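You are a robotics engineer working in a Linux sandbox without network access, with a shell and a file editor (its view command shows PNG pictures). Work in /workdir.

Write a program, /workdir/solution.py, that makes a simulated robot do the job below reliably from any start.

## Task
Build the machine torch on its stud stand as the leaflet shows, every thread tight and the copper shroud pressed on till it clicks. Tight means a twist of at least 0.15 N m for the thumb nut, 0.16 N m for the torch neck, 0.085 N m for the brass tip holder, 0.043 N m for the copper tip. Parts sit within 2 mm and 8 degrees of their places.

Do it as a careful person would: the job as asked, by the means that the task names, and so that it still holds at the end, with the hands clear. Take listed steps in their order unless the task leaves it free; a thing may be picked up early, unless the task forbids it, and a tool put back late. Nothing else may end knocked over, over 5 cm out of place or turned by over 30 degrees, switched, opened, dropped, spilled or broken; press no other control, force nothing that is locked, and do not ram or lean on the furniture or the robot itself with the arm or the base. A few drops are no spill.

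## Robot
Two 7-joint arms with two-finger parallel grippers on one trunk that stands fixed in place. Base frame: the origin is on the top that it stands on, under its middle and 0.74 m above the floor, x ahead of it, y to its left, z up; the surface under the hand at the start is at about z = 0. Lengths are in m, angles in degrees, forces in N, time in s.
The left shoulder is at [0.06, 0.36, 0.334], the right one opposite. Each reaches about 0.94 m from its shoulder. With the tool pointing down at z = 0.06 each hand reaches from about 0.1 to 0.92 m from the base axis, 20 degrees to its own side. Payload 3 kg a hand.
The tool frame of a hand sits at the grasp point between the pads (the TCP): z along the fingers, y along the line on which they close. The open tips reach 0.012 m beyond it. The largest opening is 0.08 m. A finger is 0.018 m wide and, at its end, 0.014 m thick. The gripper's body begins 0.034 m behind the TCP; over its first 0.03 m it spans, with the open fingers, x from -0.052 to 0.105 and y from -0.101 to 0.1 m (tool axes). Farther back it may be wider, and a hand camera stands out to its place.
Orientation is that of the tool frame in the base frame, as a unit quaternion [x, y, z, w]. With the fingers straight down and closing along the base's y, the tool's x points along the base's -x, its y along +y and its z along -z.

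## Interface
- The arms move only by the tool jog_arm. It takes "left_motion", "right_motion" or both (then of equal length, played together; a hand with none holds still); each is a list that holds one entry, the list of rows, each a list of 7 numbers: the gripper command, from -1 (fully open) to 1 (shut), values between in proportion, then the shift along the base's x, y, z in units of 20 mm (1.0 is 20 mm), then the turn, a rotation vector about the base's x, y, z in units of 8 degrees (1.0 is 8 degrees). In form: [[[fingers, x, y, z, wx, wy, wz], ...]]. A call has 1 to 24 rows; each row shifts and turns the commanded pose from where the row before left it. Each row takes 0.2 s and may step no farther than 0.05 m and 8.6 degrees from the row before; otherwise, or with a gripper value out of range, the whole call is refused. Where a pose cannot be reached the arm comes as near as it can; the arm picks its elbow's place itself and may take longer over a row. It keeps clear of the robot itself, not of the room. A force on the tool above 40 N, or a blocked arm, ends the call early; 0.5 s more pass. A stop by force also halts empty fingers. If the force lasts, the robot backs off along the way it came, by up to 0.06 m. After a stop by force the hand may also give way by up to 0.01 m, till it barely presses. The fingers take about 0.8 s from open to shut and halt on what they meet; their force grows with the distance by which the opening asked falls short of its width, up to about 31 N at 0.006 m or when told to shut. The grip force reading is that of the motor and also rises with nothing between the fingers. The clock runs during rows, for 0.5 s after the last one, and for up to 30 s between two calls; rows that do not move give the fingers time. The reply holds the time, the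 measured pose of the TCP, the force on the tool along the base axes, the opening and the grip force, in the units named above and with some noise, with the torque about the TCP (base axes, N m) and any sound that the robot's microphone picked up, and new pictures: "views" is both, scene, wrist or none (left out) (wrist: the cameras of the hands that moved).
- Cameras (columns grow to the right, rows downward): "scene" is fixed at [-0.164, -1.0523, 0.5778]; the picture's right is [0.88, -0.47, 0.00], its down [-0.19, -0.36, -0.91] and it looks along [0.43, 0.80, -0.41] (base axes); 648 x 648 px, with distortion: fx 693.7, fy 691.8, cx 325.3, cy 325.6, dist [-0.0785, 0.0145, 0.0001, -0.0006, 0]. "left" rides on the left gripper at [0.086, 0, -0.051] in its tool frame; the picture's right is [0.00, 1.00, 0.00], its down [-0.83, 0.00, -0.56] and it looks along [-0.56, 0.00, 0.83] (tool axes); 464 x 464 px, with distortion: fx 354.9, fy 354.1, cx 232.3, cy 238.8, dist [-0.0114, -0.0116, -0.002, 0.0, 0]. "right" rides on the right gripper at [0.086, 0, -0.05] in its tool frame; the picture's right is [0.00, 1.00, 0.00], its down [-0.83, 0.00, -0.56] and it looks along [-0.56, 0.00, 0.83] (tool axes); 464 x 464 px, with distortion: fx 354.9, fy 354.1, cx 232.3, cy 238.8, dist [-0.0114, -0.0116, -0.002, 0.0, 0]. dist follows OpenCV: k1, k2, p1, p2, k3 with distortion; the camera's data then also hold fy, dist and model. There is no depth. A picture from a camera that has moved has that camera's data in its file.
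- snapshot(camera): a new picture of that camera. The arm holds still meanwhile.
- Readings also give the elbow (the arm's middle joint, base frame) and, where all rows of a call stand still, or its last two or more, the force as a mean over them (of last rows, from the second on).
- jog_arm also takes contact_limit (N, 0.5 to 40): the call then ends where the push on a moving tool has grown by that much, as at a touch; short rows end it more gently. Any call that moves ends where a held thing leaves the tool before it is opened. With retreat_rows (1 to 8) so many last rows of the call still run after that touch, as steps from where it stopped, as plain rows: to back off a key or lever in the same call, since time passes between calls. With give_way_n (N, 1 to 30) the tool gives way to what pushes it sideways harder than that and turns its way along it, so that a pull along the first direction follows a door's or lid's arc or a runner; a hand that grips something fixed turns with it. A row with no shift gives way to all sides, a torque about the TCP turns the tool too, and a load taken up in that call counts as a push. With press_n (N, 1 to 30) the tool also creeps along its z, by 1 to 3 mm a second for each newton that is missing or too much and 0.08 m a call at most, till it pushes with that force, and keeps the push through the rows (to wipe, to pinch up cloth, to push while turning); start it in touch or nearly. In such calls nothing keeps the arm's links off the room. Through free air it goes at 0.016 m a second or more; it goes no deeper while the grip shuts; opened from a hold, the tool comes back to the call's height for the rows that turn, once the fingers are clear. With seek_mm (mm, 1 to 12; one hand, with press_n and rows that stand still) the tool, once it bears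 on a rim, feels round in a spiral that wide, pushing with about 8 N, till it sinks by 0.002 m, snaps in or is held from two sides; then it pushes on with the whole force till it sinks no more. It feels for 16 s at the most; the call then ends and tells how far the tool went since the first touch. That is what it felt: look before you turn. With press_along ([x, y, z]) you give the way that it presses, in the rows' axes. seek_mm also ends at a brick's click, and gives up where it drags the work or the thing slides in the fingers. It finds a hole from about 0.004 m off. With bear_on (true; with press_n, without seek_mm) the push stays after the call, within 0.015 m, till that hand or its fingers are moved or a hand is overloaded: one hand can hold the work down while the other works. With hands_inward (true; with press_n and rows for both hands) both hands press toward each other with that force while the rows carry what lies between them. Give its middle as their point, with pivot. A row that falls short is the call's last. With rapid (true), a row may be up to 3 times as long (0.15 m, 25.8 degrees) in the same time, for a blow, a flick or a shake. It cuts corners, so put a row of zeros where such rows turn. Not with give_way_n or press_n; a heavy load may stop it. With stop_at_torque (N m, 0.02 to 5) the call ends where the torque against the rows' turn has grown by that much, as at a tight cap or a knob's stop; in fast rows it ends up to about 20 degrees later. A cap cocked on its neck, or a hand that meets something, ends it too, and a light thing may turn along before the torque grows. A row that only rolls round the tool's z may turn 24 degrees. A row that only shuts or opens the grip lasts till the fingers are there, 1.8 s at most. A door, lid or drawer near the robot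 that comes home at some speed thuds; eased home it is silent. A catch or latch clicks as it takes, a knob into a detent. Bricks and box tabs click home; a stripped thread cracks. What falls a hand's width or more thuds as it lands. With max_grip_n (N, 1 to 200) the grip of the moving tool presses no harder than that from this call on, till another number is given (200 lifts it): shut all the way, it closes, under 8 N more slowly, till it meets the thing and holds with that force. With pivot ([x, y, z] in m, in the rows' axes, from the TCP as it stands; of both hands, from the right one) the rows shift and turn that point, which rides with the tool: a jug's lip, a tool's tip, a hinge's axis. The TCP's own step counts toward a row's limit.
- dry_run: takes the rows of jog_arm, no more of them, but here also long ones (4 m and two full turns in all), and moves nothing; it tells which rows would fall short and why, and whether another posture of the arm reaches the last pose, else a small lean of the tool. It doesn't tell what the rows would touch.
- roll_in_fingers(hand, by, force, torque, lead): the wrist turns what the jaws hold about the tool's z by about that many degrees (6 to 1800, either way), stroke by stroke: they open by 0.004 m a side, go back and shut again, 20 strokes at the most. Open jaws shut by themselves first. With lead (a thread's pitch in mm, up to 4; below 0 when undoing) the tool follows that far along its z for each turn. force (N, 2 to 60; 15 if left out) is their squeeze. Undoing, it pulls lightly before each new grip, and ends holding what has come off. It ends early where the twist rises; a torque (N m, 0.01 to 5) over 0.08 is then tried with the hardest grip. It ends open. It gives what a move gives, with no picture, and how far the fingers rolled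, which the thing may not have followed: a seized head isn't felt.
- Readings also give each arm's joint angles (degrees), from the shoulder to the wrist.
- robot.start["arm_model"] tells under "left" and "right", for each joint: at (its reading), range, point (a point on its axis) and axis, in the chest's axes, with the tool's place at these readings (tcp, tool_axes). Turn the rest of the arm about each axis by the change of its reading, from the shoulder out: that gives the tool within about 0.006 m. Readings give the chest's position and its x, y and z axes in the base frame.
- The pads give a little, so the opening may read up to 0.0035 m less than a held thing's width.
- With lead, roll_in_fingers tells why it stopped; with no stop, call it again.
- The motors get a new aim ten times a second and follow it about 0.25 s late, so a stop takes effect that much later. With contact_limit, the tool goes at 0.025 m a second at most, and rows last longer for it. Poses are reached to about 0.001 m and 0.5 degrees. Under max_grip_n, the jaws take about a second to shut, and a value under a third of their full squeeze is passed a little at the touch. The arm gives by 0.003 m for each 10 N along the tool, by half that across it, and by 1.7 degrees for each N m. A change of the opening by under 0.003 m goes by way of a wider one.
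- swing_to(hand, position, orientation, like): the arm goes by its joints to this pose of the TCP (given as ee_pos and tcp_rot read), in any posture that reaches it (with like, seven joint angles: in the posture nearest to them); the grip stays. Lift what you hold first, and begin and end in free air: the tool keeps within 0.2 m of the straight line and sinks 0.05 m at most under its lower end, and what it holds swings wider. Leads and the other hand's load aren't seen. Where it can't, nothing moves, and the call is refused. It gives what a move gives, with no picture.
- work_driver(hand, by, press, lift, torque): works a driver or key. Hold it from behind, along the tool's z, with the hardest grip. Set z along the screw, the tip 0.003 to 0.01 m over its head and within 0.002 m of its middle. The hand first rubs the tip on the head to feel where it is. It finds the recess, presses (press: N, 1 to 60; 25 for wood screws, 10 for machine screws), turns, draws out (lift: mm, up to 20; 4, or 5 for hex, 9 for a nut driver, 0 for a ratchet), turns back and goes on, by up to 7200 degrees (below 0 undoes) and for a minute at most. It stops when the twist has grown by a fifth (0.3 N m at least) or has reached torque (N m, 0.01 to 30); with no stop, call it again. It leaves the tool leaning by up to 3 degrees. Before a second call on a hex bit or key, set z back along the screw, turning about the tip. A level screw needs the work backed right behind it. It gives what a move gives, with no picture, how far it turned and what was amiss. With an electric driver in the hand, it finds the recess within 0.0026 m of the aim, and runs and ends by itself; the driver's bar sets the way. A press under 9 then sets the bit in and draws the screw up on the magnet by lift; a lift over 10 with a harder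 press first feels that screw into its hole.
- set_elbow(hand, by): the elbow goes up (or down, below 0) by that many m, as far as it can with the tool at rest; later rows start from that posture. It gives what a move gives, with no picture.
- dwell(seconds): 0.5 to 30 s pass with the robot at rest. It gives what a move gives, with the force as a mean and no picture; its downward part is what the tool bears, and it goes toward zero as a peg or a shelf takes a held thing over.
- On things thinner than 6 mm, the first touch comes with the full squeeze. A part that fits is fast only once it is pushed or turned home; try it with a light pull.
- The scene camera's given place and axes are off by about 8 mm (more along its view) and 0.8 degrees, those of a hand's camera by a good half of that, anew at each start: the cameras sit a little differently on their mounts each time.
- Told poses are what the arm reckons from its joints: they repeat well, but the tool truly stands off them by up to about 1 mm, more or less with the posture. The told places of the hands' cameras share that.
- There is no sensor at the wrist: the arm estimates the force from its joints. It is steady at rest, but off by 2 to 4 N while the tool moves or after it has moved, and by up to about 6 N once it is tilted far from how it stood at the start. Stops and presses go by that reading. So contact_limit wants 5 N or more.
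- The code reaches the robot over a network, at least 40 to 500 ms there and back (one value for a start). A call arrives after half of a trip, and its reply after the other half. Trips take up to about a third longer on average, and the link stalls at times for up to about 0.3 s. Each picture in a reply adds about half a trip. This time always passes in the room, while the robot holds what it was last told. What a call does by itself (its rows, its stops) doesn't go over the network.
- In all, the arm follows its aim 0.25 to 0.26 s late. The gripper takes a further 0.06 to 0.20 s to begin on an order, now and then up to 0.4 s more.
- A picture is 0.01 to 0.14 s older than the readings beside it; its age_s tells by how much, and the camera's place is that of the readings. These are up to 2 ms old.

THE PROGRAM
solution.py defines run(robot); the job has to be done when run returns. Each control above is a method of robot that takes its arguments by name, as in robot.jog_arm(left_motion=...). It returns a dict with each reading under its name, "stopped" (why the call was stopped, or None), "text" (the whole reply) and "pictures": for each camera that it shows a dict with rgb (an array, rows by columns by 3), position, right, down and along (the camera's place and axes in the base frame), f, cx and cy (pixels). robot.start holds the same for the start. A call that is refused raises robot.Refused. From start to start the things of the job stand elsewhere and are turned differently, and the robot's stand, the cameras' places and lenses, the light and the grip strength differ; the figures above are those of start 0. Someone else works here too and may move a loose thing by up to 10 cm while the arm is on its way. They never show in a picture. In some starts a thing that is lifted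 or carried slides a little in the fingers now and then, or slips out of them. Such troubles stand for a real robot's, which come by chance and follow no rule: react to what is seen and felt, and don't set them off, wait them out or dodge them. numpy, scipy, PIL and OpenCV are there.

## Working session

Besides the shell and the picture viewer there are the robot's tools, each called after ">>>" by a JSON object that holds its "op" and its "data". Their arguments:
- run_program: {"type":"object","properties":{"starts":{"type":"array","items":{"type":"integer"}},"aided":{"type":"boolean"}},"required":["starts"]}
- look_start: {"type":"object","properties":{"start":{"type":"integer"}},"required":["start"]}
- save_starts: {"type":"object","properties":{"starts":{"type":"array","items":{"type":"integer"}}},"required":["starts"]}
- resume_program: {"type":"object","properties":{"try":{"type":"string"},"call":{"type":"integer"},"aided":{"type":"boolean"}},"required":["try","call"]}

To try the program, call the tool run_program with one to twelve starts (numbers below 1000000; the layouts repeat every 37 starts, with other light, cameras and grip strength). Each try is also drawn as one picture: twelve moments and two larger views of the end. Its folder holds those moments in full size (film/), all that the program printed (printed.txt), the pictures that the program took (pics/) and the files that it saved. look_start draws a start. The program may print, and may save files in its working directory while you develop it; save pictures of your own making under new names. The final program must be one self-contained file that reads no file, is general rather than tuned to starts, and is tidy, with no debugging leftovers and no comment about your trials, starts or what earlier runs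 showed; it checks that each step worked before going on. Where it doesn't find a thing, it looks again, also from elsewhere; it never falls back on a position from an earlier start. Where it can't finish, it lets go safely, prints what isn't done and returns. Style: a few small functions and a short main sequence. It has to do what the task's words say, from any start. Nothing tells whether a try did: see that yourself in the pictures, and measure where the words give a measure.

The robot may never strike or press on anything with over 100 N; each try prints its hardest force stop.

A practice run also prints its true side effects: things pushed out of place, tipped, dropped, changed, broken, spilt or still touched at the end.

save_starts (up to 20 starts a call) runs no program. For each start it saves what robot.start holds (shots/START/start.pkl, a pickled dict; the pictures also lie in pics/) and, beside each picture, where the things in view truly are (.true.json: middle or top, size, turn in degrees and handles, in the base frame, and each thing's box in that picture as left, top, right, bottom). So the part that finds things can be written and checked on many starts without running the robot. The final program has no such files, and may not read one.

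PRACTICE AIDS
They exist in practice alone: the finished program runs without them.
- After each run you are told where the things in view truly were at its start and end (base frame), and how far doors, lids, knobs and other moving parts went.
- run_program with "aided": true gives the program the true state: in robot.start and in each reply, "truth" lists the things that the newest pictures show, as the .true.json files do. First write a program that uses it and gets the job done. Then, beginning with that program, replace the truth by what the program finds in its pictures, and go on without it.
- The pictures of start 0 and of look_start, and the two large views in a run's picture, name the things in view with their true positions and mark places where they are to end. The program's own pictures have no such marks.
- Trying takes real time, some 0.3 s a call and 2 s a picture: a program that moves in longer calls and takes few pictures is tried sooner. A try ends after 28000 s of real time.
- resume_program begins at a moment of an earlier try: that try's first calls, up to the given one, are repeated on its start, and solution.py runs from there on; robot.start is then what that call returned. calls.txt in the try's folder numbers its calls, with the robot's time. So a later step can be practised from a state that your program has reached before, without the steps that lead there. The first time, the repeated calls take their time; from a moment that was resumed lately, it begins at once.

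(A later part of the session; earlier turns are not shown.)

```bash
cd /workdir && ls -la . src dev && wc -l src/*.py dev/*.py && cat mk.sh
```

```text
.:
total 92
drwxr-xr-x  8 agent agent  4096 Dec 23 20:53 .
drwxr-xr-x 22 root  root   4096 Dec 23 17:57 ..
drwxr-xr-x  2 agent agent  4096 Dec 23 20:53 dev
-rwxr-xr-x  1 agent agent   129 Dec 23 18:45 mk.sh
drwxr-xr-x  2 agent agent  4096 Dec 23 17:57 pics
drwxr-xr-x 29 agent agent  4096 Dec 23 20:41 runs
drwxr-xr-x 43 agent agent  4096 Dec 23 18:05 shots
-rw-r--r--  1 agent agent 55860 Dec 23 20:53 solution.py
drwxr-xr-x  2 agent agent  4096 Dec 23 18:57 src
drwxr-xr-x  3 agent agent  4096 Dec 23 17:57 start0

dev:
total 116
drwxr-xr-x 2 agent agent 4096 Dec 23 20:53 .
drwxr-xr-x 8 agent agent 4096 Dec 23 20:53 ..
-rw-r--r-- 1 agent agent 1080 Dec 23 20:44 data.py
-rw-r--r-- 1 agent agent 4346 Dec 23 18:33 dims.py
-rw-r--r-- 1 agent agent 3191 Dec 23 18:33 dims2.py
-rw-r--r-- 1 agent agent  850 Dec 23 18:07 e1.py
-rw-r--r-- 1 agent agent 1089 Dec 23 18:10 e2.py
-rw-r--r-- 1 agent agent 3114 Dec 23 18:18 e3.py
-rw-r--r-- 1 agent agent 6116 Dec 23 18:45 e4.py
-rw-r--r-- 1 agent agent 1198 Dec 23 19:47 e5.py
-rw-r--r-- 1 agent agent 1573 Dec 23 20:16 e6.py
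-rw-r--r-- 1 agent agent  373 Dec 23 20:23 e7.py
-rw-r--r-- 1 agent agent 2020 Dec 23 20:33 e8.py
-rw-r--r-- 1 agent agent 1878 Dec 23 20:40 e9.py
-rw-r--r-- 1 agent agent 3138 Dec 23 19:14 harness.py
-rwxr-xr-x 1 agent agent  298 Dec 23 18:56 lg.sh
-rw-r--r-- 1 agent agent 3672 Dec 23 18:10 lib0.py
-rw-r--r-- 1 agent agent  783 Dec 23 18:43 load.py
-rw-r--r-- 1 agent agent  491 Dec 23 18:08 mont.py
-rw-r--r-- 1 agent agent  711 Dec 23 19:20 off.py
-rw-r--r-- 1 agent agent  792 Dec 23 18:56 sh.py
-rw-r--r-- 1 agent agent 1581 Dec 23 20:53 tfind.py
-rw-r--r-- 1 agent agent  338 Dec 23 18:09 truth.py
-rw-r--r-- 1 agent agent 1204 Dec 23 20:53 viz.py
-rw-r--r-- 1 agent agent 8848 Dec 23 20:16 x.py

src:
total 68
drwxr-xr-x 2 agent agent  4096 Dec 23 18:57 .
drwxr-xr-x 8 agent agent  4096 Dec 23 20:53 ..
-rw-r--r-- 1 agent agent  2531 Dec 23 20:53 a_geom.py
-rw-r--r-- 1 agent agent 11835 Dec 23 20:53 b_shapes.py
-rw-r--r-- 1 agent agent 14993 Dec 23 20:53 c_vision.py
-rw-r--r-- 1 agent agent 16919 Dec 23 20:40 d_arm.py
-rw-r--r-- 1 agent agent  6444 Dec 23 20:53 e_eyes.py
    89 src/a_geom.py
   229 src/b_shapes.py
   276 src/c_vision.py
   333 src/d_arm.py
   121 src/e_eyes.py
    21 dev/data.py
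    56 dev/dims.py
    51 dev/dims2.py
    16 dev/e1.py
    24 dev/e2.py
    51 dev/e3.py
    95 dev/e4.py
    18 dev/e5.py
    28 dev/e6.py
     7 dev/e7.py
    31 dev/e8.py
    24 dev/e9.py
    45 dev/harness.py
    71 dev/lib0.py
    21 dev/load.py
    10 dev/mont.py
    17 dev/off.py
    14 dev/sh.py
    19 dev/tfind.py
     9 dev/truth.py
    21 dev/viz.py
   126 dev/x.py
  1823 total
#!/bin/bash
cd /workdir; cat src/*.py dev/harness.py "$@" > solution.py; python3 -m py_compile solution.py && rm -rf __pycache__
```

```bash
cd /workdir && cat src/a_geom.py src/b_shapes.py
```

```text
"""Builds the machine torch on its stud stand, by the leaflet's twelve steps."""
import math
from dataclasses import dataclass, replace
from functools import cached_property, lru_cache

import cv2
import numpy as np
from scipy.optimize import least_squares
from scipy.spatial.transform import Rotation

X, Y, UP = np.eye(3)
MM = 0.001


class Failed(Exception):
    """A step could not be carried out."""


# ------------------------------------------------------------------ geometry

def unit(v):
    v = np.asarray(v, float)
    return v / np.maximum(np.linalg.norm(v, axis=-1, keepdims=True), 1e-12)


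def turn(axis, degrees):
    """Rotation matrices, for one angle or many."""
    return Rotation.from_rotvec(unit(axis) * np.asarray(degrees, float)[..., None], degrees=True).as_matrix()


def turn_of(R):
    """The rotation vector of R, in degrees."""
    return Rotation.from_matrix(R).as_rotvec(degrees=True)


def angle(a, b):
    return math.degrees(math.acos(np.clip(unit(a) @ unit(b), -1, 1)))


def shortest_turn(a, b):
    axis = np.cross(a, b)
    if np.linalg.norm(axis) < 1e-9:
        axis = np.cross(a, [0.3, 0.5, 0.8])
    return turn(axis, angle(a, b))


def heading(degrees):
    return np.array([math.cos(math.radians(degrees)), math.sin(math.radians(degrees)), 0.0])


def pose(p=(0, 0, 0), R=np.eye(3)):
    """Poses as 4 by 4 matrices, one or many."""
    T = np.zeros(np.broadcast_shapes(np.shape(p)[:-1], np.shape(R)[:-2]) + (4, 4))
    T[..., :3, :3], T[..., :3, 3], T[..., 3, 3] = R, p, 1
    return T


def frame(p, z, x):
    """The pose at p with the given z axis and its x axis as near to x as can be."""
    z = unit(z)
    y = unit(np.cross(z, x))
    return pose(p, np.column_stack([np.cross(y, z), y, z]))


def inv(T):
    return np.linalg.inv(T)


def apply(T, points):
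    return np.asarray(points) @ np.swapaxes(T[..., :3, :3], -1, -2) + (T[:3, 3] if T.ndim == 2 else T[:, None, :3, 3])


def shifted(T, by):
    return pose(T[..., :3, 3] + by, T[..., :3, :3])


def nudged(T, step):
    """T shifted by step[:3] and turned about its own origin by step[3:] (radians)."""
    return pose(T[:3, 3] + step[:3], cv2.Rodrigues(np.asarray(step[3:], float))[0] @ T[:3, :3])


def apart(A, B):
    """Distance and angle between two poses."""
    return np.linalg.norm(A[:3, 3] - B[:3, 3]), np.linalg.norm(turn_of(A[:3, :3] @ B[:3, :3].T))


def grid(*axes):
    """All combinations of the values, one to a row."""
    return np.stack(np.meshgrid(*axes, indexing="ij"), -1).reshape(-1, len(axes))

# ------------------------------------------------------------------ shapes

COLOURS = {   # least and greatest hue (degrees), saturation and lightness, with the table top as white
    "blue": ((-135, 0.15, 0.4), (-105, 9, 9)), "red": ((10, 0.28, 0.4), (38, 9, 9)),
    "copper": ((36, 0.12, 0.4), (60, 0.6, 9)), "brass": ((62, 0.1, 0.4), (92, 0.48, 9)),
    "yellow": ((62, 0.3, 0.4), (88, 9, 9)), "steel": ((-140, 0.017, 0.62), (-80, 0.2, 9)),
    "white": ((-180, 0, 0.72), (180, 0.12, 9)), "black": ((-180, 0, 0), (180, 0.13, 0.68))}
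BIT = {colour: 1 << i for i, colour in enumerate(COLOURS)}
GREYS = BIT["steel"] | BIT["white"] | BIT["black"]
KIN = {"blue": BIT["blue"], "red": BIT["red"] | BIT["copper"] | GREYS, "copper": BIT["copper"] | BIT["red"] | GREYS,
       "brass": BIT["brass"] | BIT["yellow"] | GREYS, "yellow": BIT["brass"] | BIT["yellow"] | GREYS}
OUTLOOKS = np.array([[math.cos(2.39996 * i) * math.sqrt(1 - z * z), math.sin(2.39996 * i) * math.sqrt(1 - z * z), z]
                     for i, z in enumerate(np.linspace(-1, 1, 150))])   # directions spread over the sphere


@dataclass(frozen=True)
class Solid:
    """A prism or cone along z. Its outline is a rounded rectangle (a circle where a = b = 0) or a hexagon."""
    colour: str
    z0: float
    z1: float
    r0: float
    r1: float
    a: float = 0.0
    b: float = 0.0
    x: float = 0.0
    y: float = 0.0
    hexagon: bool = False

    def distance(self, P):
        u, v = np.abs(P[..., 0] - self.x), np.abs(P[..., 1] - self.y)
        if self.hexagon:
            across = np.maximum(u, 0.5 * u + 0.866 * v)
        else:
            across = np.hypot(np.maximum(u - self.a, 0), np.maximum(v - self.b, 0))
        t = np.clip((P[..., 2] - self.z0) / (self.z1 - self.z0), 0, 1)
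        side = across - self.r0 - t * (self.r1 - self.r0)
        end = np.maximum(self.z0 - P[..., 2], P[..., 2] - self.z1)
        return np.hypot(np.maximum(side, 0), np.maximum(end, 0)) + np.minimum(np.maximum(side, end), 0)

    def outermost(self, normals, z):
        """The points of the side, at heights z, that lie farthest along the level normals."""
        r = self.r0 + (z - self.z0) / (self.z1 - self.z0) * (self.r1 - self.r0)
        if self.hexagon:
            corner = (np.floor(np.arctan2(normals[:, 1], normals[:, 0]) / (np.pi / 3)) + 0.5) * np.pi / 3
            normals = np.column_stack([np.cos(corner), np.sin(corner)]) / 0.866
        xy = normals * np.reshape(r, (-1, 1)) + np.sign(normals) * [self.a, self.b] + [self.x, self.y]
        return np.column_stack([xy, np.broadcast_to(z, len(xy))])

    def outline(self, z, step):
        """Evenly spaced points round the side at height z, and the tangents there."""
        turns = (np.arange(181) + 0.5) * np.pi / 90
        corners = self.outermost(np.column_stack([np.cos(turns), np.sin(turns)]), z)
        along = np.r_[0, np.cumsum(np.linalg.norm(np.diff(corners, axis=0), axis=1) + 1e-12)]
        count = max(10, round(along[-1] / step))
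        s = (np.arange(count) + 0.5) / count * along[-1]
        here, ahead = (np.column_stack([np.interp(s + d, along, c) for c in corners.T]) for d in (0, 1e-5))
        return here, unit(ahead - here)

    @cached_property
    def corners(self):
        return np.vstack([self.outline(z, (self.a + self.b + self.r0) / 5)[0] for z in (self.z0, self.z1)])

    def flanks(self, eye, step):
        """Points and tangents of the two lines along which the side turns away from the eye."""
        z = self.z0 + (self.z1 - self.z0) * np.linspace(0, 1, 2 * max(1, round((self.z1 - self.z0) / step)) + 1)[1::2]
        turns = (np.arange(180) + 0.5) * np.pi / 90
        normals = np.column_stack([np.cos(turns), np.sin(turns)])
        slope = (self.r0 - self.r1) / (self.z1 - self.z0)
        to_eye = eye - self.outermost(normals, self.z0)
        facing = (to_eye[:, :2] * normals).sum(1) + slope * to_eye[:, 2] > 0
        rims = normals[facing != np.roll(facing, 1)]
        ends = [self.outermost(rims, height) for height in (self.z0, self.z1)]
        return self.outermost(np.repeat(rims, len(z), 0), np.tile(z, len(rims))), np.repeat(unit(ends[1] - ends[0]), len(z), 0)


def rod(colour, z0, z1, d0, d1=None, x=0, y=0, hexagon=False):
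    return Solid(colour, *(v * MM for v in (z0, z1, d0 / 2, (d1 or d0) / 2, 0, 0, x, y)), hexagon)


def slab(colour, z0, z1, length, width, r, x=0, y=0):
    return Solid(colour, *(v * MM for v in (z0, z1, r, r, length / 2 - r, width / 2 - r, x, y)))


def hole(z, d, x=0, y=0):
    """The mouth of a hole in a level face."""
    return rod("black", z, z + 1, d, x=x, y=y)


class Shape:
    """Solids and hole mouths, with sample points on their edges and faces."""

    def __init__(self, solids, holes=()):
        self.solids, self.holes = solids, holes
        self.height = max(s.z1 for s in solids)
        self.radius = max(math.hypot(abs(s.x) + s.a, abs(s.y) + s.b) + max(s.r0, s.r1) for s in solids)
        self.width = 2 * max(min(s.a, s.b) + s.r0 for s in solids)
        self.round = all(s.a == s.x == s.y == 0 and not s.hexagon for s in solids)
        self.middle = self.height / 2 * UP
        self.step = max(2 * MM, self.radius / 20, self.height / 28)
        levels = [(s, z, r) for s in solids for z, r in ((s.z0, s.r0), (s.z1, s.r1))]
        keys = [(s.x, s.y, s.a, s.colour, z, r) for s, z, r in levels]
        lines = [s.outline(z, self.step) for (s, z, _), key in zip(levels, keys) if keys.count(key) == 1]
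        lines += [h.outline(h.z0, min(self.step, 1.6 * MM)) for h in holes]
        self.edges, self.tangents = (np.vstack(part) for part in zip(*lines))
        faces = [(self.face_points(s), s.colour) for s in solids]
        self.skin = np.vstack([points for points, _ in faces])
        self.colours = np.array([BIT[colour] for points, colour in faces for _ in points], np.uint8)

    def face_points(self, s):
        step = 1.6 * self.step
        heights = np.linspace(s.z0, s.z1, 2 * max(1, round((s.z1 - s.z0) / step)) + 1)[1::2]
        points = [s.outline(z, step)[0] for z in heights]
        for z, r in ((s.z0, s.r0), (s.z1, s.r1)):
            for inset in np.arange(1.3 * MM, min(r + s.b, r + s.a), step):
                inner = max(r - inset, 0.5 * MM)
                less = inset - (r - inner)
                points.append(replace(s, r0=inner, r1=inner, a=max(s.a - less, 0), b=max(s.b - less, 0)).outline(z, step)[0])
        points = np.vstack(points)
        covers = [other for other in self.solids if other is not s] + [replace(h, z0=h.z0 - MM) for h in self.holes]
        return points[np.all([c.distance(points) > 0.5 * MM for c in covers] + [np.ones(len(points))], axis=0)]

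    def distance(self, P):
        return np.min([s.distance(P) for s in self.solids], axis=0)

    def hides(self, points, eye):
        """Which of its own points the shape hides from the eye."""
        depths = np.array([0.8, 2, 4, 6.5, 10, 14, 19, 25, 32, 40, 52])[:, None, None] * MM
        return (self.distance(points + depths * unit(eye - points)) < -0.12 * MM).any(0)

    def seen_from(self, eye):
        """The edge points with their tangents, and the face points with their colours, that the eye sees."""
        lines = [(self.edges, self.tangents)] + [s.flanks(eye, self.step) for s in self.solids]
        edges, tangents = (np.vstack(part) for part in zip(*lines))
        shown = ~self.hides(np.vstack([edges, self.skin]), eye)
        a, b = shown[:len(edges)], shown[len(edges):]
        return edges[a], tangents[a], self.skin[b], self.colours[b]

    @lru_cache(maxsize=None)
    def outlook(self, index):
        """A few of the points seen from that direction, about the middle: edges, their ends, faces and colours."""
        edges, tangents, skin, colours = self.seen_from(self.middle + 0.4 * OUTLOOKS[index])
        a, b = (np.linspace(0, len(points) - 1, count).astype(int) for points, count in ((edges, 48), (skin, 32)))
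        points = np.vstack([edges[a], edges[a] + MM * tangents[a], skin[b]]) - self.middle
        return points.astype(np.float32), colours[b]


@dataclass(eq=False)
class Thing:
    kind: str
    T: np.ndarray
    score: float = 0.0

    @property
    def shape(self):
        return SHAPES[self.kind]

    @property
    def axis(self):
        return self.T[:3, 2]

    @property
    def middle(self):
        return self.at(self.shape.height / 2)

    def at(self, z, x=0.0, y=0.0):
        return apply(self.T, [x, y, z])

    def distance(self, P, within=0.05):
        """How far the points are from it, up to the given bound."""
        result = np.full(P.shape[:-1], within)
        local = apply(inv(self.T), P)
        near = ((np.abs(local[..., :2]).max(-1) < self.shape.radius + within)
                & (local[..., 2] < self.shape.height + within))
        if near.any():
            result[near] = np.minimum(within, self.shape.distance(local[near]))
        return result


STUDS = (-48.15, 48.15)
POCKETS = [(x, y) for x in (-19, 19) for y in (-11.55, 11.55)]


def plate(colour, z0, z1):
    return slab(colour, z0, z1, 122.3, 50.2, 20.4)


def stud_holes(z):
    return [hole(z, 6.4, x) for x in STUDS]


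def tube(colour, height, outside, bore):
    return Shape([rod(colour, 0, height, outside)], [hole(0, bore), hole(height, bore)])


def board(length, width, pegs, ribs=()):
    return Shape([slab("blue", 0, 11.8, length, width, 7)] + [rod("white", 11.8, 22, d, x=x, y=y) for x, y, d in pegs]
                 + [slab("white", 11.8, top, 8, 41, 0.5, x, y) for x, y, top in ribs])


SHAPES = {   # in the order in which they are looked for; lengths in mm
    "plate board": board(261, 234, [(x, y, 6) for x in (-100.7, -50.7) for y in (-42.9, 27)],
                         [(x, y, top) for x in (24, 84) for y, top in ((77.5, 25), (-2.7, 19), (-82.8, 19))]),
    "neck board": board(201, 219, [(-69, 74.5, 14), (-9, 74.5, 17), (61, 44.7, 20.5), (-69, -0.5, 7), (-9, -0.5, 7),
                                   (-69, -75.5, 5), (-9, -75.5, 5.5), (61, -55.2, 11.5)]),
    "stand": Shape([slab("blue", 0, 8, 169.2, 79.2, 9), plate("steel", 8, 21.7)]
                   + [rod("steel", 21.7, 84.7, 5.9, x=x) for x in STUDS]
                   + [rod("steel", 8, 11, 11, x=x, y=y) for x in (-74.3, 74.3) for y in (-29.2, 29.2)]),
    "insulating plate": Shape([plate("copper", 0, 7.8)], stud_holes(0) + stud_holes(7.8)),
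    "neck plate": Shape([plate("black", 12, 21.6), rod("black", 21.6, 25.5, 25), rod("brass", 25.5, 37.5, 11.6)]
                        + [rod("black", 0, 12, 14, x=x) for x in STUDS], stud_holes(0) + stud_holes(21.6)),
    "spring housing": Shape([plate("steel", 0, 16)],
                            stud_holes(0) + stud_holes(16) + [hole(16, 12.6, x, y) for x, y in POCKETS]),
    "copper shroud": Shape([rod("copper", 0, 37.9, 27.1), rod("copper", 37.9, 58.1, 27.1, 19.7)],
                           [hole(0, 23), hole(58.1, 14.9)]),
    "torch neck": Shape([rod("brass", 0, 16.5, 28.6), rod("black", 16.5, 61.4, 17.4), rod("steel", 61.4, 67.6, 27.1),
                         rod("brass", 67.6, 83.9, 7.7)], [hole(0, 12.5)]),
    "insulator ring": tube("red", 8.1, 19.7, 8.4),
    "die spring": tube("yellow", 23, 11.4, 7.5),
    "copper tip": Shape([rod("copper", 0, 6.7, 5.6), rod("copper", 6.7, 22.1, 9.9), rod("copper", 22.1, 28.9, 9.9, 5.6)]),
    "brass tip holder": Shape([rod("brass", 0, 24, 12.9, hexagon=True)], [hole(0, 8.2), hole(24, 6)]),
    "thumb nut": Shape([rod("steel", 0, 4.8, 13.7), rod("steel", 4.8, 14.1, 21.9)], [hole(0, 6.3), hole(14.1, 6.3)]),
    "gas diffuser": tube("white", 19.5, 20.7, 15.2),
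    "leaflet": Shape([slab("white", 0, 150, 300, 450, 2)]),
    "clutter": Shape([slab("white", 0, 110, 700, 1600, 2)]),
    "leaflet's strip": Shape([slab("white", 0, 290, 300, 1200, 2)]),
}
FIXTURES = ("plate board", "neck board", "stand")
```

```bash
cd /workdir && cat src/c_vision.py
```

```text
# ------------------------------------------------------------------ pictures

EDGE = 0.018   # the change of tone over a pixel that counts as half an edge
QUARTER = np.array([[0, 1], [-1, 0]], np.float32)


def sample(image, xy, how=cv2.INTER_LINEAR):
    """The image's values at the points (any leading shape)."""
    flat = np.asarray(xy, np.float32).reshape(-1, 2)
    places = np.resize(flat, (math.ceil(max(len(flat), 1) / 200), 200, 2))
    values = cv2.remap(image, places, None, how, borderMode=cv2.BORDER_REPLICATE)
    return values.reshape(-1, *image.shape[2:])[:len(flat)].reshape(*xy.shape[:-1], *image.shape[2:])


def hidden(P, eye, things):
    """Which of the points lie behind the things."""
    way, covered = unit(eye - P), np.zeros(len(P), bool)
    for thing in things:
        ahead = np.maximum(((thing.middle - P) * way).sum(1), 0)
        size = math.hypot(thing.shape.radius, thing.shape.height / 2)
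        if (np.linalg.norm(P + ahead[:, None] * way - thing.middle, axis=1) < size).any():
            ahead = np.maximum(ahead - size, 1.5 * MM)
            for _ in range(10):
                distance = thing.distance(P + ahead[:, None] * way)
                covered |= distance < -0.2 * MM
                ahead += np.maximum(distance + 0.5 * MM, 1.5 * MM)
    return covered


class View:
    """A picture of a hand's camera, with the camera's corrected pose."""

    def __init__(self, picture, arm):
        self.arm, self.rgb = arm, picture["rgb"]
        self.told = frame(picture["position"], picture["along"], picture["right"])
        self.T = self.told @ arm.mount
        self.focal, self.centre = (picture["f"], picture["fy"]), (picture["cx"], picture["cy"])
        self.dist = [float(k) for k in picture["dist"]]
        self.size = self.rgb.shape[0]
        self.robot = np.full(self.rgb.shape[:2], 9999, np.uint16)   # how many mm away the robot's own body is

    @property
    def eye(self):
        return self.T[:3, 3]

    @cached_property
    def tones(self):
        """Lightness, red against green, and yellow against blue."""
        rgb = cv2.GaussianBlur(self.rgb.astype(np.float32) / np.float32(self.arm.white), (0, 0), 0.7)
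        r, g, b = cv2.split(np.sqrt(rgb + np.float32(0.05)))
        return cv2.merge([(r + g + b) / 3, 1.2 * (r - g), 1.2 * ((r + g) / 2 - b)])

    @cached_property
    def colours(self):
        """For each pixel, the bits of the colours that it may be."""
        light, a, b = cv2.split(cv2.GaussianBlur(self.tones, (0, 0), 0.7))
        image = cv2.merge([np.degrees(np.arctan2(b, a)), np.hypot(a, b) / light, light])
        bits = sum(cv2.inRange(image, *(tuple(map(float, end)) for end in COLOURS[name])) & BIT[name] for name in COLOURS)
        return np.where(self.robot < 9999, bits & (255 - GREYS), bits)

    def unexplained(self, things):
        """The colours that are left when those of the known things are taken out."""
        bits = self.colours.copy()
        for thing in things:
            for solid in thing.shape.solids:
                xy = self.project(apply(thing.T, solid.corners)).round().astype(np.int32)
                low, high = np.clip([xy.min(0) - 3, xy.max(0) + 4], 0, self.size)
                if (high > low).all():
                    hull, part = cv2.convexHull(xy - low), bits[low[1]:high[1], low[0]:high[0]]
                    gone = 255 if thing.kind == "leaflet" else KIN.get(solid.colour, GREYS)
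                    mask = cv2.fillConvexPoly(np.zeros_like(part), hull, gone)
                    part &= ~cv2.polylines(mask, [hull], True, gone | GREYS, 4)
        return bits

    def project(self, P):
        T = inv(self.T).astype(P.dtype)
        x, y, z = np.moveaxis(P @ T[:3, :3].T + T[:3, 3], -1, 0)
        x, y = (np.clip(v / np.maximum(z, 1e-3), -1.3, 1.3) for v in (x, y))
        k1, k2, p1, p2, _ = self.dist
        rr = x * x + y * y
        stretch = 1 + rr * (k1 + rr * k2) + 2 * (p2 * x + p1 * y)
        return np.stack([(x * stretch + rr * p2) * self.focal[0] + self.centre[0],
                         (y * stretch + rr * p1) * self.focal[1] + self.centre[1]], -1)

    def rays(self, xy):
        """The rays through the pixels, in the camera's frame."""
        K = np.array([[self.focal[0], 0, self.centre[0]], [0, self.focal[1], self.centre[1]], [0, 0, 1]])
        flat = cv2.undistortPoints(np.asarray(xy, float).reshape(-1, 1, 2), K, np.array(self.dist))[:, 0]
        return np.column_stack([flat, np.ones(len(flat))])

    def depth(self, P):
        return np.maximum((P - self.eye) @ self.T[:3, 2], 0.01)

    def shows(self, P, xy=None):
        """Which of the points are in the picture and not behind the robot."""
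        xy = self.project(P) if xy is None else xy
        inside = np.abs(xy - self.size / 2) < self.size / 2 - 4
        return inside[..., 0] & inside[..., 1] & (sample(self.robot, xy, cv2.INTER_NEAREST) * MM > self.depth(P))

    def outline(self, thing, others=()):
        """The thing's edge points in sight (in the room, in the picture), their normals, and its faces in sight."""
        edges, tangents, skin, colours = thing.shape.seen_from(apply(inv(thing.T), self.eye))
        P = apply(thing.T, np.vstack([edges, skin]))
        xy = self.project(P)
        shown = self.shows(P, xy) & ~hidden(P, self.eye, others)
        a, b = np.flatnonzero(shown[:len(edges)]), shown[len(edges):]
        along = unit(self.project(P[a] + 1e-4 * tangents[a] @ thing.T[:3, :3].T) - xy[a])
        return P[a], xy[a], along @ QUARTER, xy[len(edges):][b], colours[b], shown.mean()

    def find_edges(self, xy, normals, width):
        """For each point, the offset along its normal to the likeliest edge, and how clear that edge is (0 to 1)."""
        offsets = np.arange(-width - 1, width + 1.01, 0.5)
        line = xy[:, None] + offsets[:, None] * normals[:, None]
        profile = sum(sample(self.tones, line + k * (normals @ QUARTER)[:, None]) for k in (-1, 0, 1)) / 3
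        slope = np.linalg.norm(profile[:, 2:] - profile[:, :-2], axis=2)
        left, middle, right = slope[:, :-2], slope[:, 1:-1], slope[:, 2:]
        offsets = offsets[2:-2]
        merit = np.sqrt(middle) * (middle >= left) * (middle >= right) * np.exp(-0.7 * (offsets / width) ** 2)
        best = np.arange(len(xy)), merit.argmax(1)
        l, m, r = left[best], middle[best], right[best]
        between = np.clip(0.25 * (l - r) / np.minimum(l - 2 * m + r, -1e-9), -0.3, 0.3)
        return offsets[best[1]] + between, (merit[best] > 0) * m * m / (m * m + EDGE * EDGE)


# ------------------------------------------------------------------ finding things in pictures

FREE = (20, 20, 20, 20, 20, 20)        # how far a guess may be off: mm along x, y, z and degrees about them
LEVEL = (20, 20, 0.05, 0.01, 0.01, 20)


def fit(thing, views, spread=FREE, widths=(4, 3, 2, 2, 1.5), others=(), axes=np.eye(3)):
    """The thing moved so that its edges lie on those in the views. spread is meant along the given axes."""
    axes = np.kron(np.eye(2), axes)
    prior = axes @ np.diag((np.array(spread) * np.repeat([MM, np.pi / 180], 3)) ** -2.0) @ axes.T
    centre = pose(thing.shape.middle)
    start = T = thing.T @ centre
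    for width in widths:
        H, g = prior, prior @ np.r_[start[:3, 3] - T[:3, 3], np.radians(turn_of(start[:3, :3] @ T[:3, :3].T))]
        for view in views:
            P, xy, normals = view.outline(Thing(thing.kind, T @ inv(centre)), others)[:3]
            if len(P) < 5:
                continue
            offsets, clear = view.find_edges(xy, normals, width)
            push = np.column_stack([((view.project(P + 1e-4 * e) - xy) * normals).sum(1) * 1e4 for e in np.eye(3)])
            J = np.hstack([push, np.cross(P - T[:3, 3], push)])
            weights = clear / (1 + (offsets / (0.35 * width)) ** 2)
            H, g = H + J.T @ (weights[:, None] * J), g + J.T @ (weights * offsets)
        T = nudged(T, np.linalg.solve(H, g))
    return Thing(thing.kind, T @ inv(centre))


def rate(thing, views, others=()):
    """How well the views bear the thing out, from 0 to 1, by its edges and its colours."""
    edge = colour = 0
    weight = 0.1
    for view in views:
        _, xy, normals, faces, bits, share = view.outline(thing, others)
        if len(xy) > 4 and len(faces) > 2:
            offsets, clear = view.find_edges(xy, normals, 2)
            edge += share * np.mean(clear * np.exp(-(offsets / 1.2) ** 2))
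            colour += share * np.mean(sample(view.unexplained(others), faces, cv2.INTER_NEAREST) & bits > 0)
            weight += share
    return merit(edge / weight, colour / weight)


def merit(edge, colour):
    return edge * np.minimum(1, colour / 0.8) ** 0.7


def glance(shape, T, sights, blur):
    """A quick, rough rating of many poses of the shape's middle."""
    edge = colour = 0
    weight = 0.1
    for view, colours in sights:
        toward = np.einsum("nij,ni->nj", T[:, :3, :3], view.eye - T[:, :3, 3])
        used, index = np.unique((toward @ OUTLOOKS.T).argmax(1), return_inverse=True)
        points, bits = (np.array(part)[index] for part in zip(*map(shape.outlook, used)))
        P = apply(T.astype(np.float32), points)
        xy = view.project(P)
        shown = view.shows(P[:, :48], xy[:, :48])
        along = xy[:, 48:96] - xy[:, :48]
        width = max(1.2, float(blur * view.focal[0] / view.depth(T[0, :3, 3])))
        normals = along @ QUARTER * (width / (np.hypot(along[..., :1], along[..., 1:]) + 1e-6))
        step = sample(view.tones, xy[:, :48] + normals) - sample(view.tones, xy[:, :48] - normals)
        step = np.einsum("nij,nij->ni", step, step)
        edge += (shown * step / (step + (EDGE * (1.5 + 0.5 * width)) ** 2)).mean(1)
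        colour += shown.mean(1) * (sample(colours, xy[:, 96:], cv2.INTER_NEAREST) & bits > 0).mean(1)
        weight += shown.mean(1)
    return merit(edge / weight, colour / weight)


def spots(shape, sights, places):
    """Of the places, those where all views show most of the shape's colours, the best first."""
    bits = np.bitwise_or.reduce(shape.colours[shape.colours != BIT["white"]]) or BIT["white"]
    total, count = 0, 0.6
    for view, colours in sights:
        mask = (colours & bits > 0).astype(np.float32)
        if bits == BIT["white"]:
            mask *= np.clip(cv2.morphologyEx(view.tones[..., 0], cv2.MORPH_GRADIENT, np.ones((5, 5))) / 0.12, 0, 1) ** 2
        xy = view.project(places)
        shown = view.shows(places, xy)
        if shown.any():
            size = 1 + round(0.8 * shape.width * view.focal[0] / np.median(view.depth(places[shown])))
            total, count = total + shown * sample(cv2.blur(mask, (size, size)), xy), count + shown
    evidence = total / count * np.ones(len(places))
    least = max(0.06, 0.4 * evidence.max())
    while evidence.max() > least:
        spot = places[evidence.argmax()]
        evidence[np.linalg.norm((places - spot) * [1, 1, 0.4], axis=1) < max(shape.radius, 0.6 * shape.height)] = 0
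        yield spot


def guesses(kind, spot, rng, count=700):
    """Poses of the middle of a thing that rests at about that spot."""
    shape, loose = SHAPES[kind], kind not in FIXTURES
    tilt = np.choose(rng.choice(5, count, p=[0.3, 0.25, 0.1, 0.15, 0.2]),
                     [0, 90, 180, rng.uniform(0, 35, count), rng.uniform(0, 180, count)]) * loose
    R = turn(UP, rng.uniform(0, 360, count)) @ turn(Y, tilt) @ turn(UP, rng.uniform(0, 360, count))
    skin = shape.skin[rng.integers(len(shape.skin), size=count)] - shape.middle
    middle = spot + np.einsum("nij,nj->ni", R, skin) * rng.uniform(0, 0.7, (count, 1)) * loose
    middle += rng.normal(0, 0.12 * shape.width, (count, 3))
    floor = rng.choice([0, 0, 0.008, 0.012, max(0, spot[2] - shape.height / 2)], count) * loose
    middle[:, 2] = floor - (R[:, 2] @ (shape.edges[::3] - shape.middle).T).min(1)
    return pose(middle, R)


def climb(kind, T, sights, rng):
    """The best few of the poses, each improved by ever smaller random steps."""
    shape = SHAPES[kind]
    freedom = [1, 1, 0, 0, 0, 1] if kind in FIXTURES else 1
    shift, twist = 0.1 * max(shape.width, 0.6 * shape.height), 0.25
    T = T[:, None]
    for keep in (30, 24, 18, 12, 9, 6, 5, 4, 4):
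        ratings = glance(shape, T.reshape(-1, 4, 4), sights, 0.6 * shift).reshape(T.shape[:2])
        best = T[np.arange(len(T)), ratings.argmax(1)][np.argsort(-ratings.max(1))[:keep]]
        steps = rng.normal(0, 1, (keep, 14, 6)) * np.repeat([shift, twist], 3) * freedom * (np.arange(14) > 0)[:, None]
        R = Rotation.from_rotvec(steps[..., 3:].reshape(-1, 3)).as_matrix().reshape(keep, 14, 3, 3)
        T = pose(best[:, None, :3, 3] + steps[..., :3], R @ best[:, None, :3, :3])
        shift, twist = max(0.65 * shift, 0.3 * MM), 0.72 * twist
    return best


def settle_on(kind, middles, views, others):
    """The best thing that comes of these poses of its middle, or of turning the best of them end for end."""
    shape, spread = SHAPES[kind], LEVEL if kind in FIXTURES else FREE
    near = [other for other in others if other.distance(middles[:, :3, 3], 0.15).min() < 0.1 + shape.radius]

    def fitted(middle):
        thing = fit(Thing(kind, middle @ pose(-shape.middle)), views, spread)
        thing.score = rate(thing, views, near)
        return thing

    distinct = [T for i, T in enumerate(middles) if not any(
        np.linalg.norm(T[:3, 3] - U[:3, 3]) < 2 * MM and angle(T[:3, 2], U[:3, 2]) < 10
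        and (shape.round or angle(T[:3, 0], U[:3, 0]) < 5) for U in middles[:i])]
    best = max(map(fitted, distinct), key=lambda thing: thing.score)
    flips = [turn(UP, a) for a in (90, 180, 270)] if kind in FIXTURES else [turn(X, 180)]
    return max([best] + [fitted(best.T @ pose(shape.middle, R)) for R in flips], key=lambda thing: thing.score)


def find(kind, views, others, around=None, reach=0.0, tries=3):
    """The likeliest thing of that kind that the known things don't account for, with its score; or None."""
    shape, rng = SHAPES[kind], np.random.default_rng(len(others))
    step = max(3 * MM, shape.width / 6)
    low, high = ((0.03, -0.68), (0.68, 0.68)) if around is None else (around[:2] - reach, around[:2] + reach)
    heights = [0.01] if kind in FIXTURES else np.arange(0.006, max(shape.height / 2, shape.width / 2) + 0.02, 0.01)
    heights = heights if around is None or kind in FIXTURES else np.r_[heights, around[2]]
    places = grid(np.arange(low[0], high[0], step), np.arange(low[1], high[1], step), heights).astype(np.float32)
    sights = [(view, view.unexplained(others)) for view in views]
    found = []
    for spot, _ in zip(spots(shape, sights, places), range(tries)):
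        close = sorted((s for s in sights if s[0].shows(spot[None])[0]), key=lambda s: np.linalg.norm(s[0].eye - spot))[:4]
        middles = climb(kind, guesses(kind, spot, rng), close, rng)
        found.append(settle_on(kind, middles, [view for view, _ in close], others))
    return max(found, key=lambda thing: thing.score, default=None)
```

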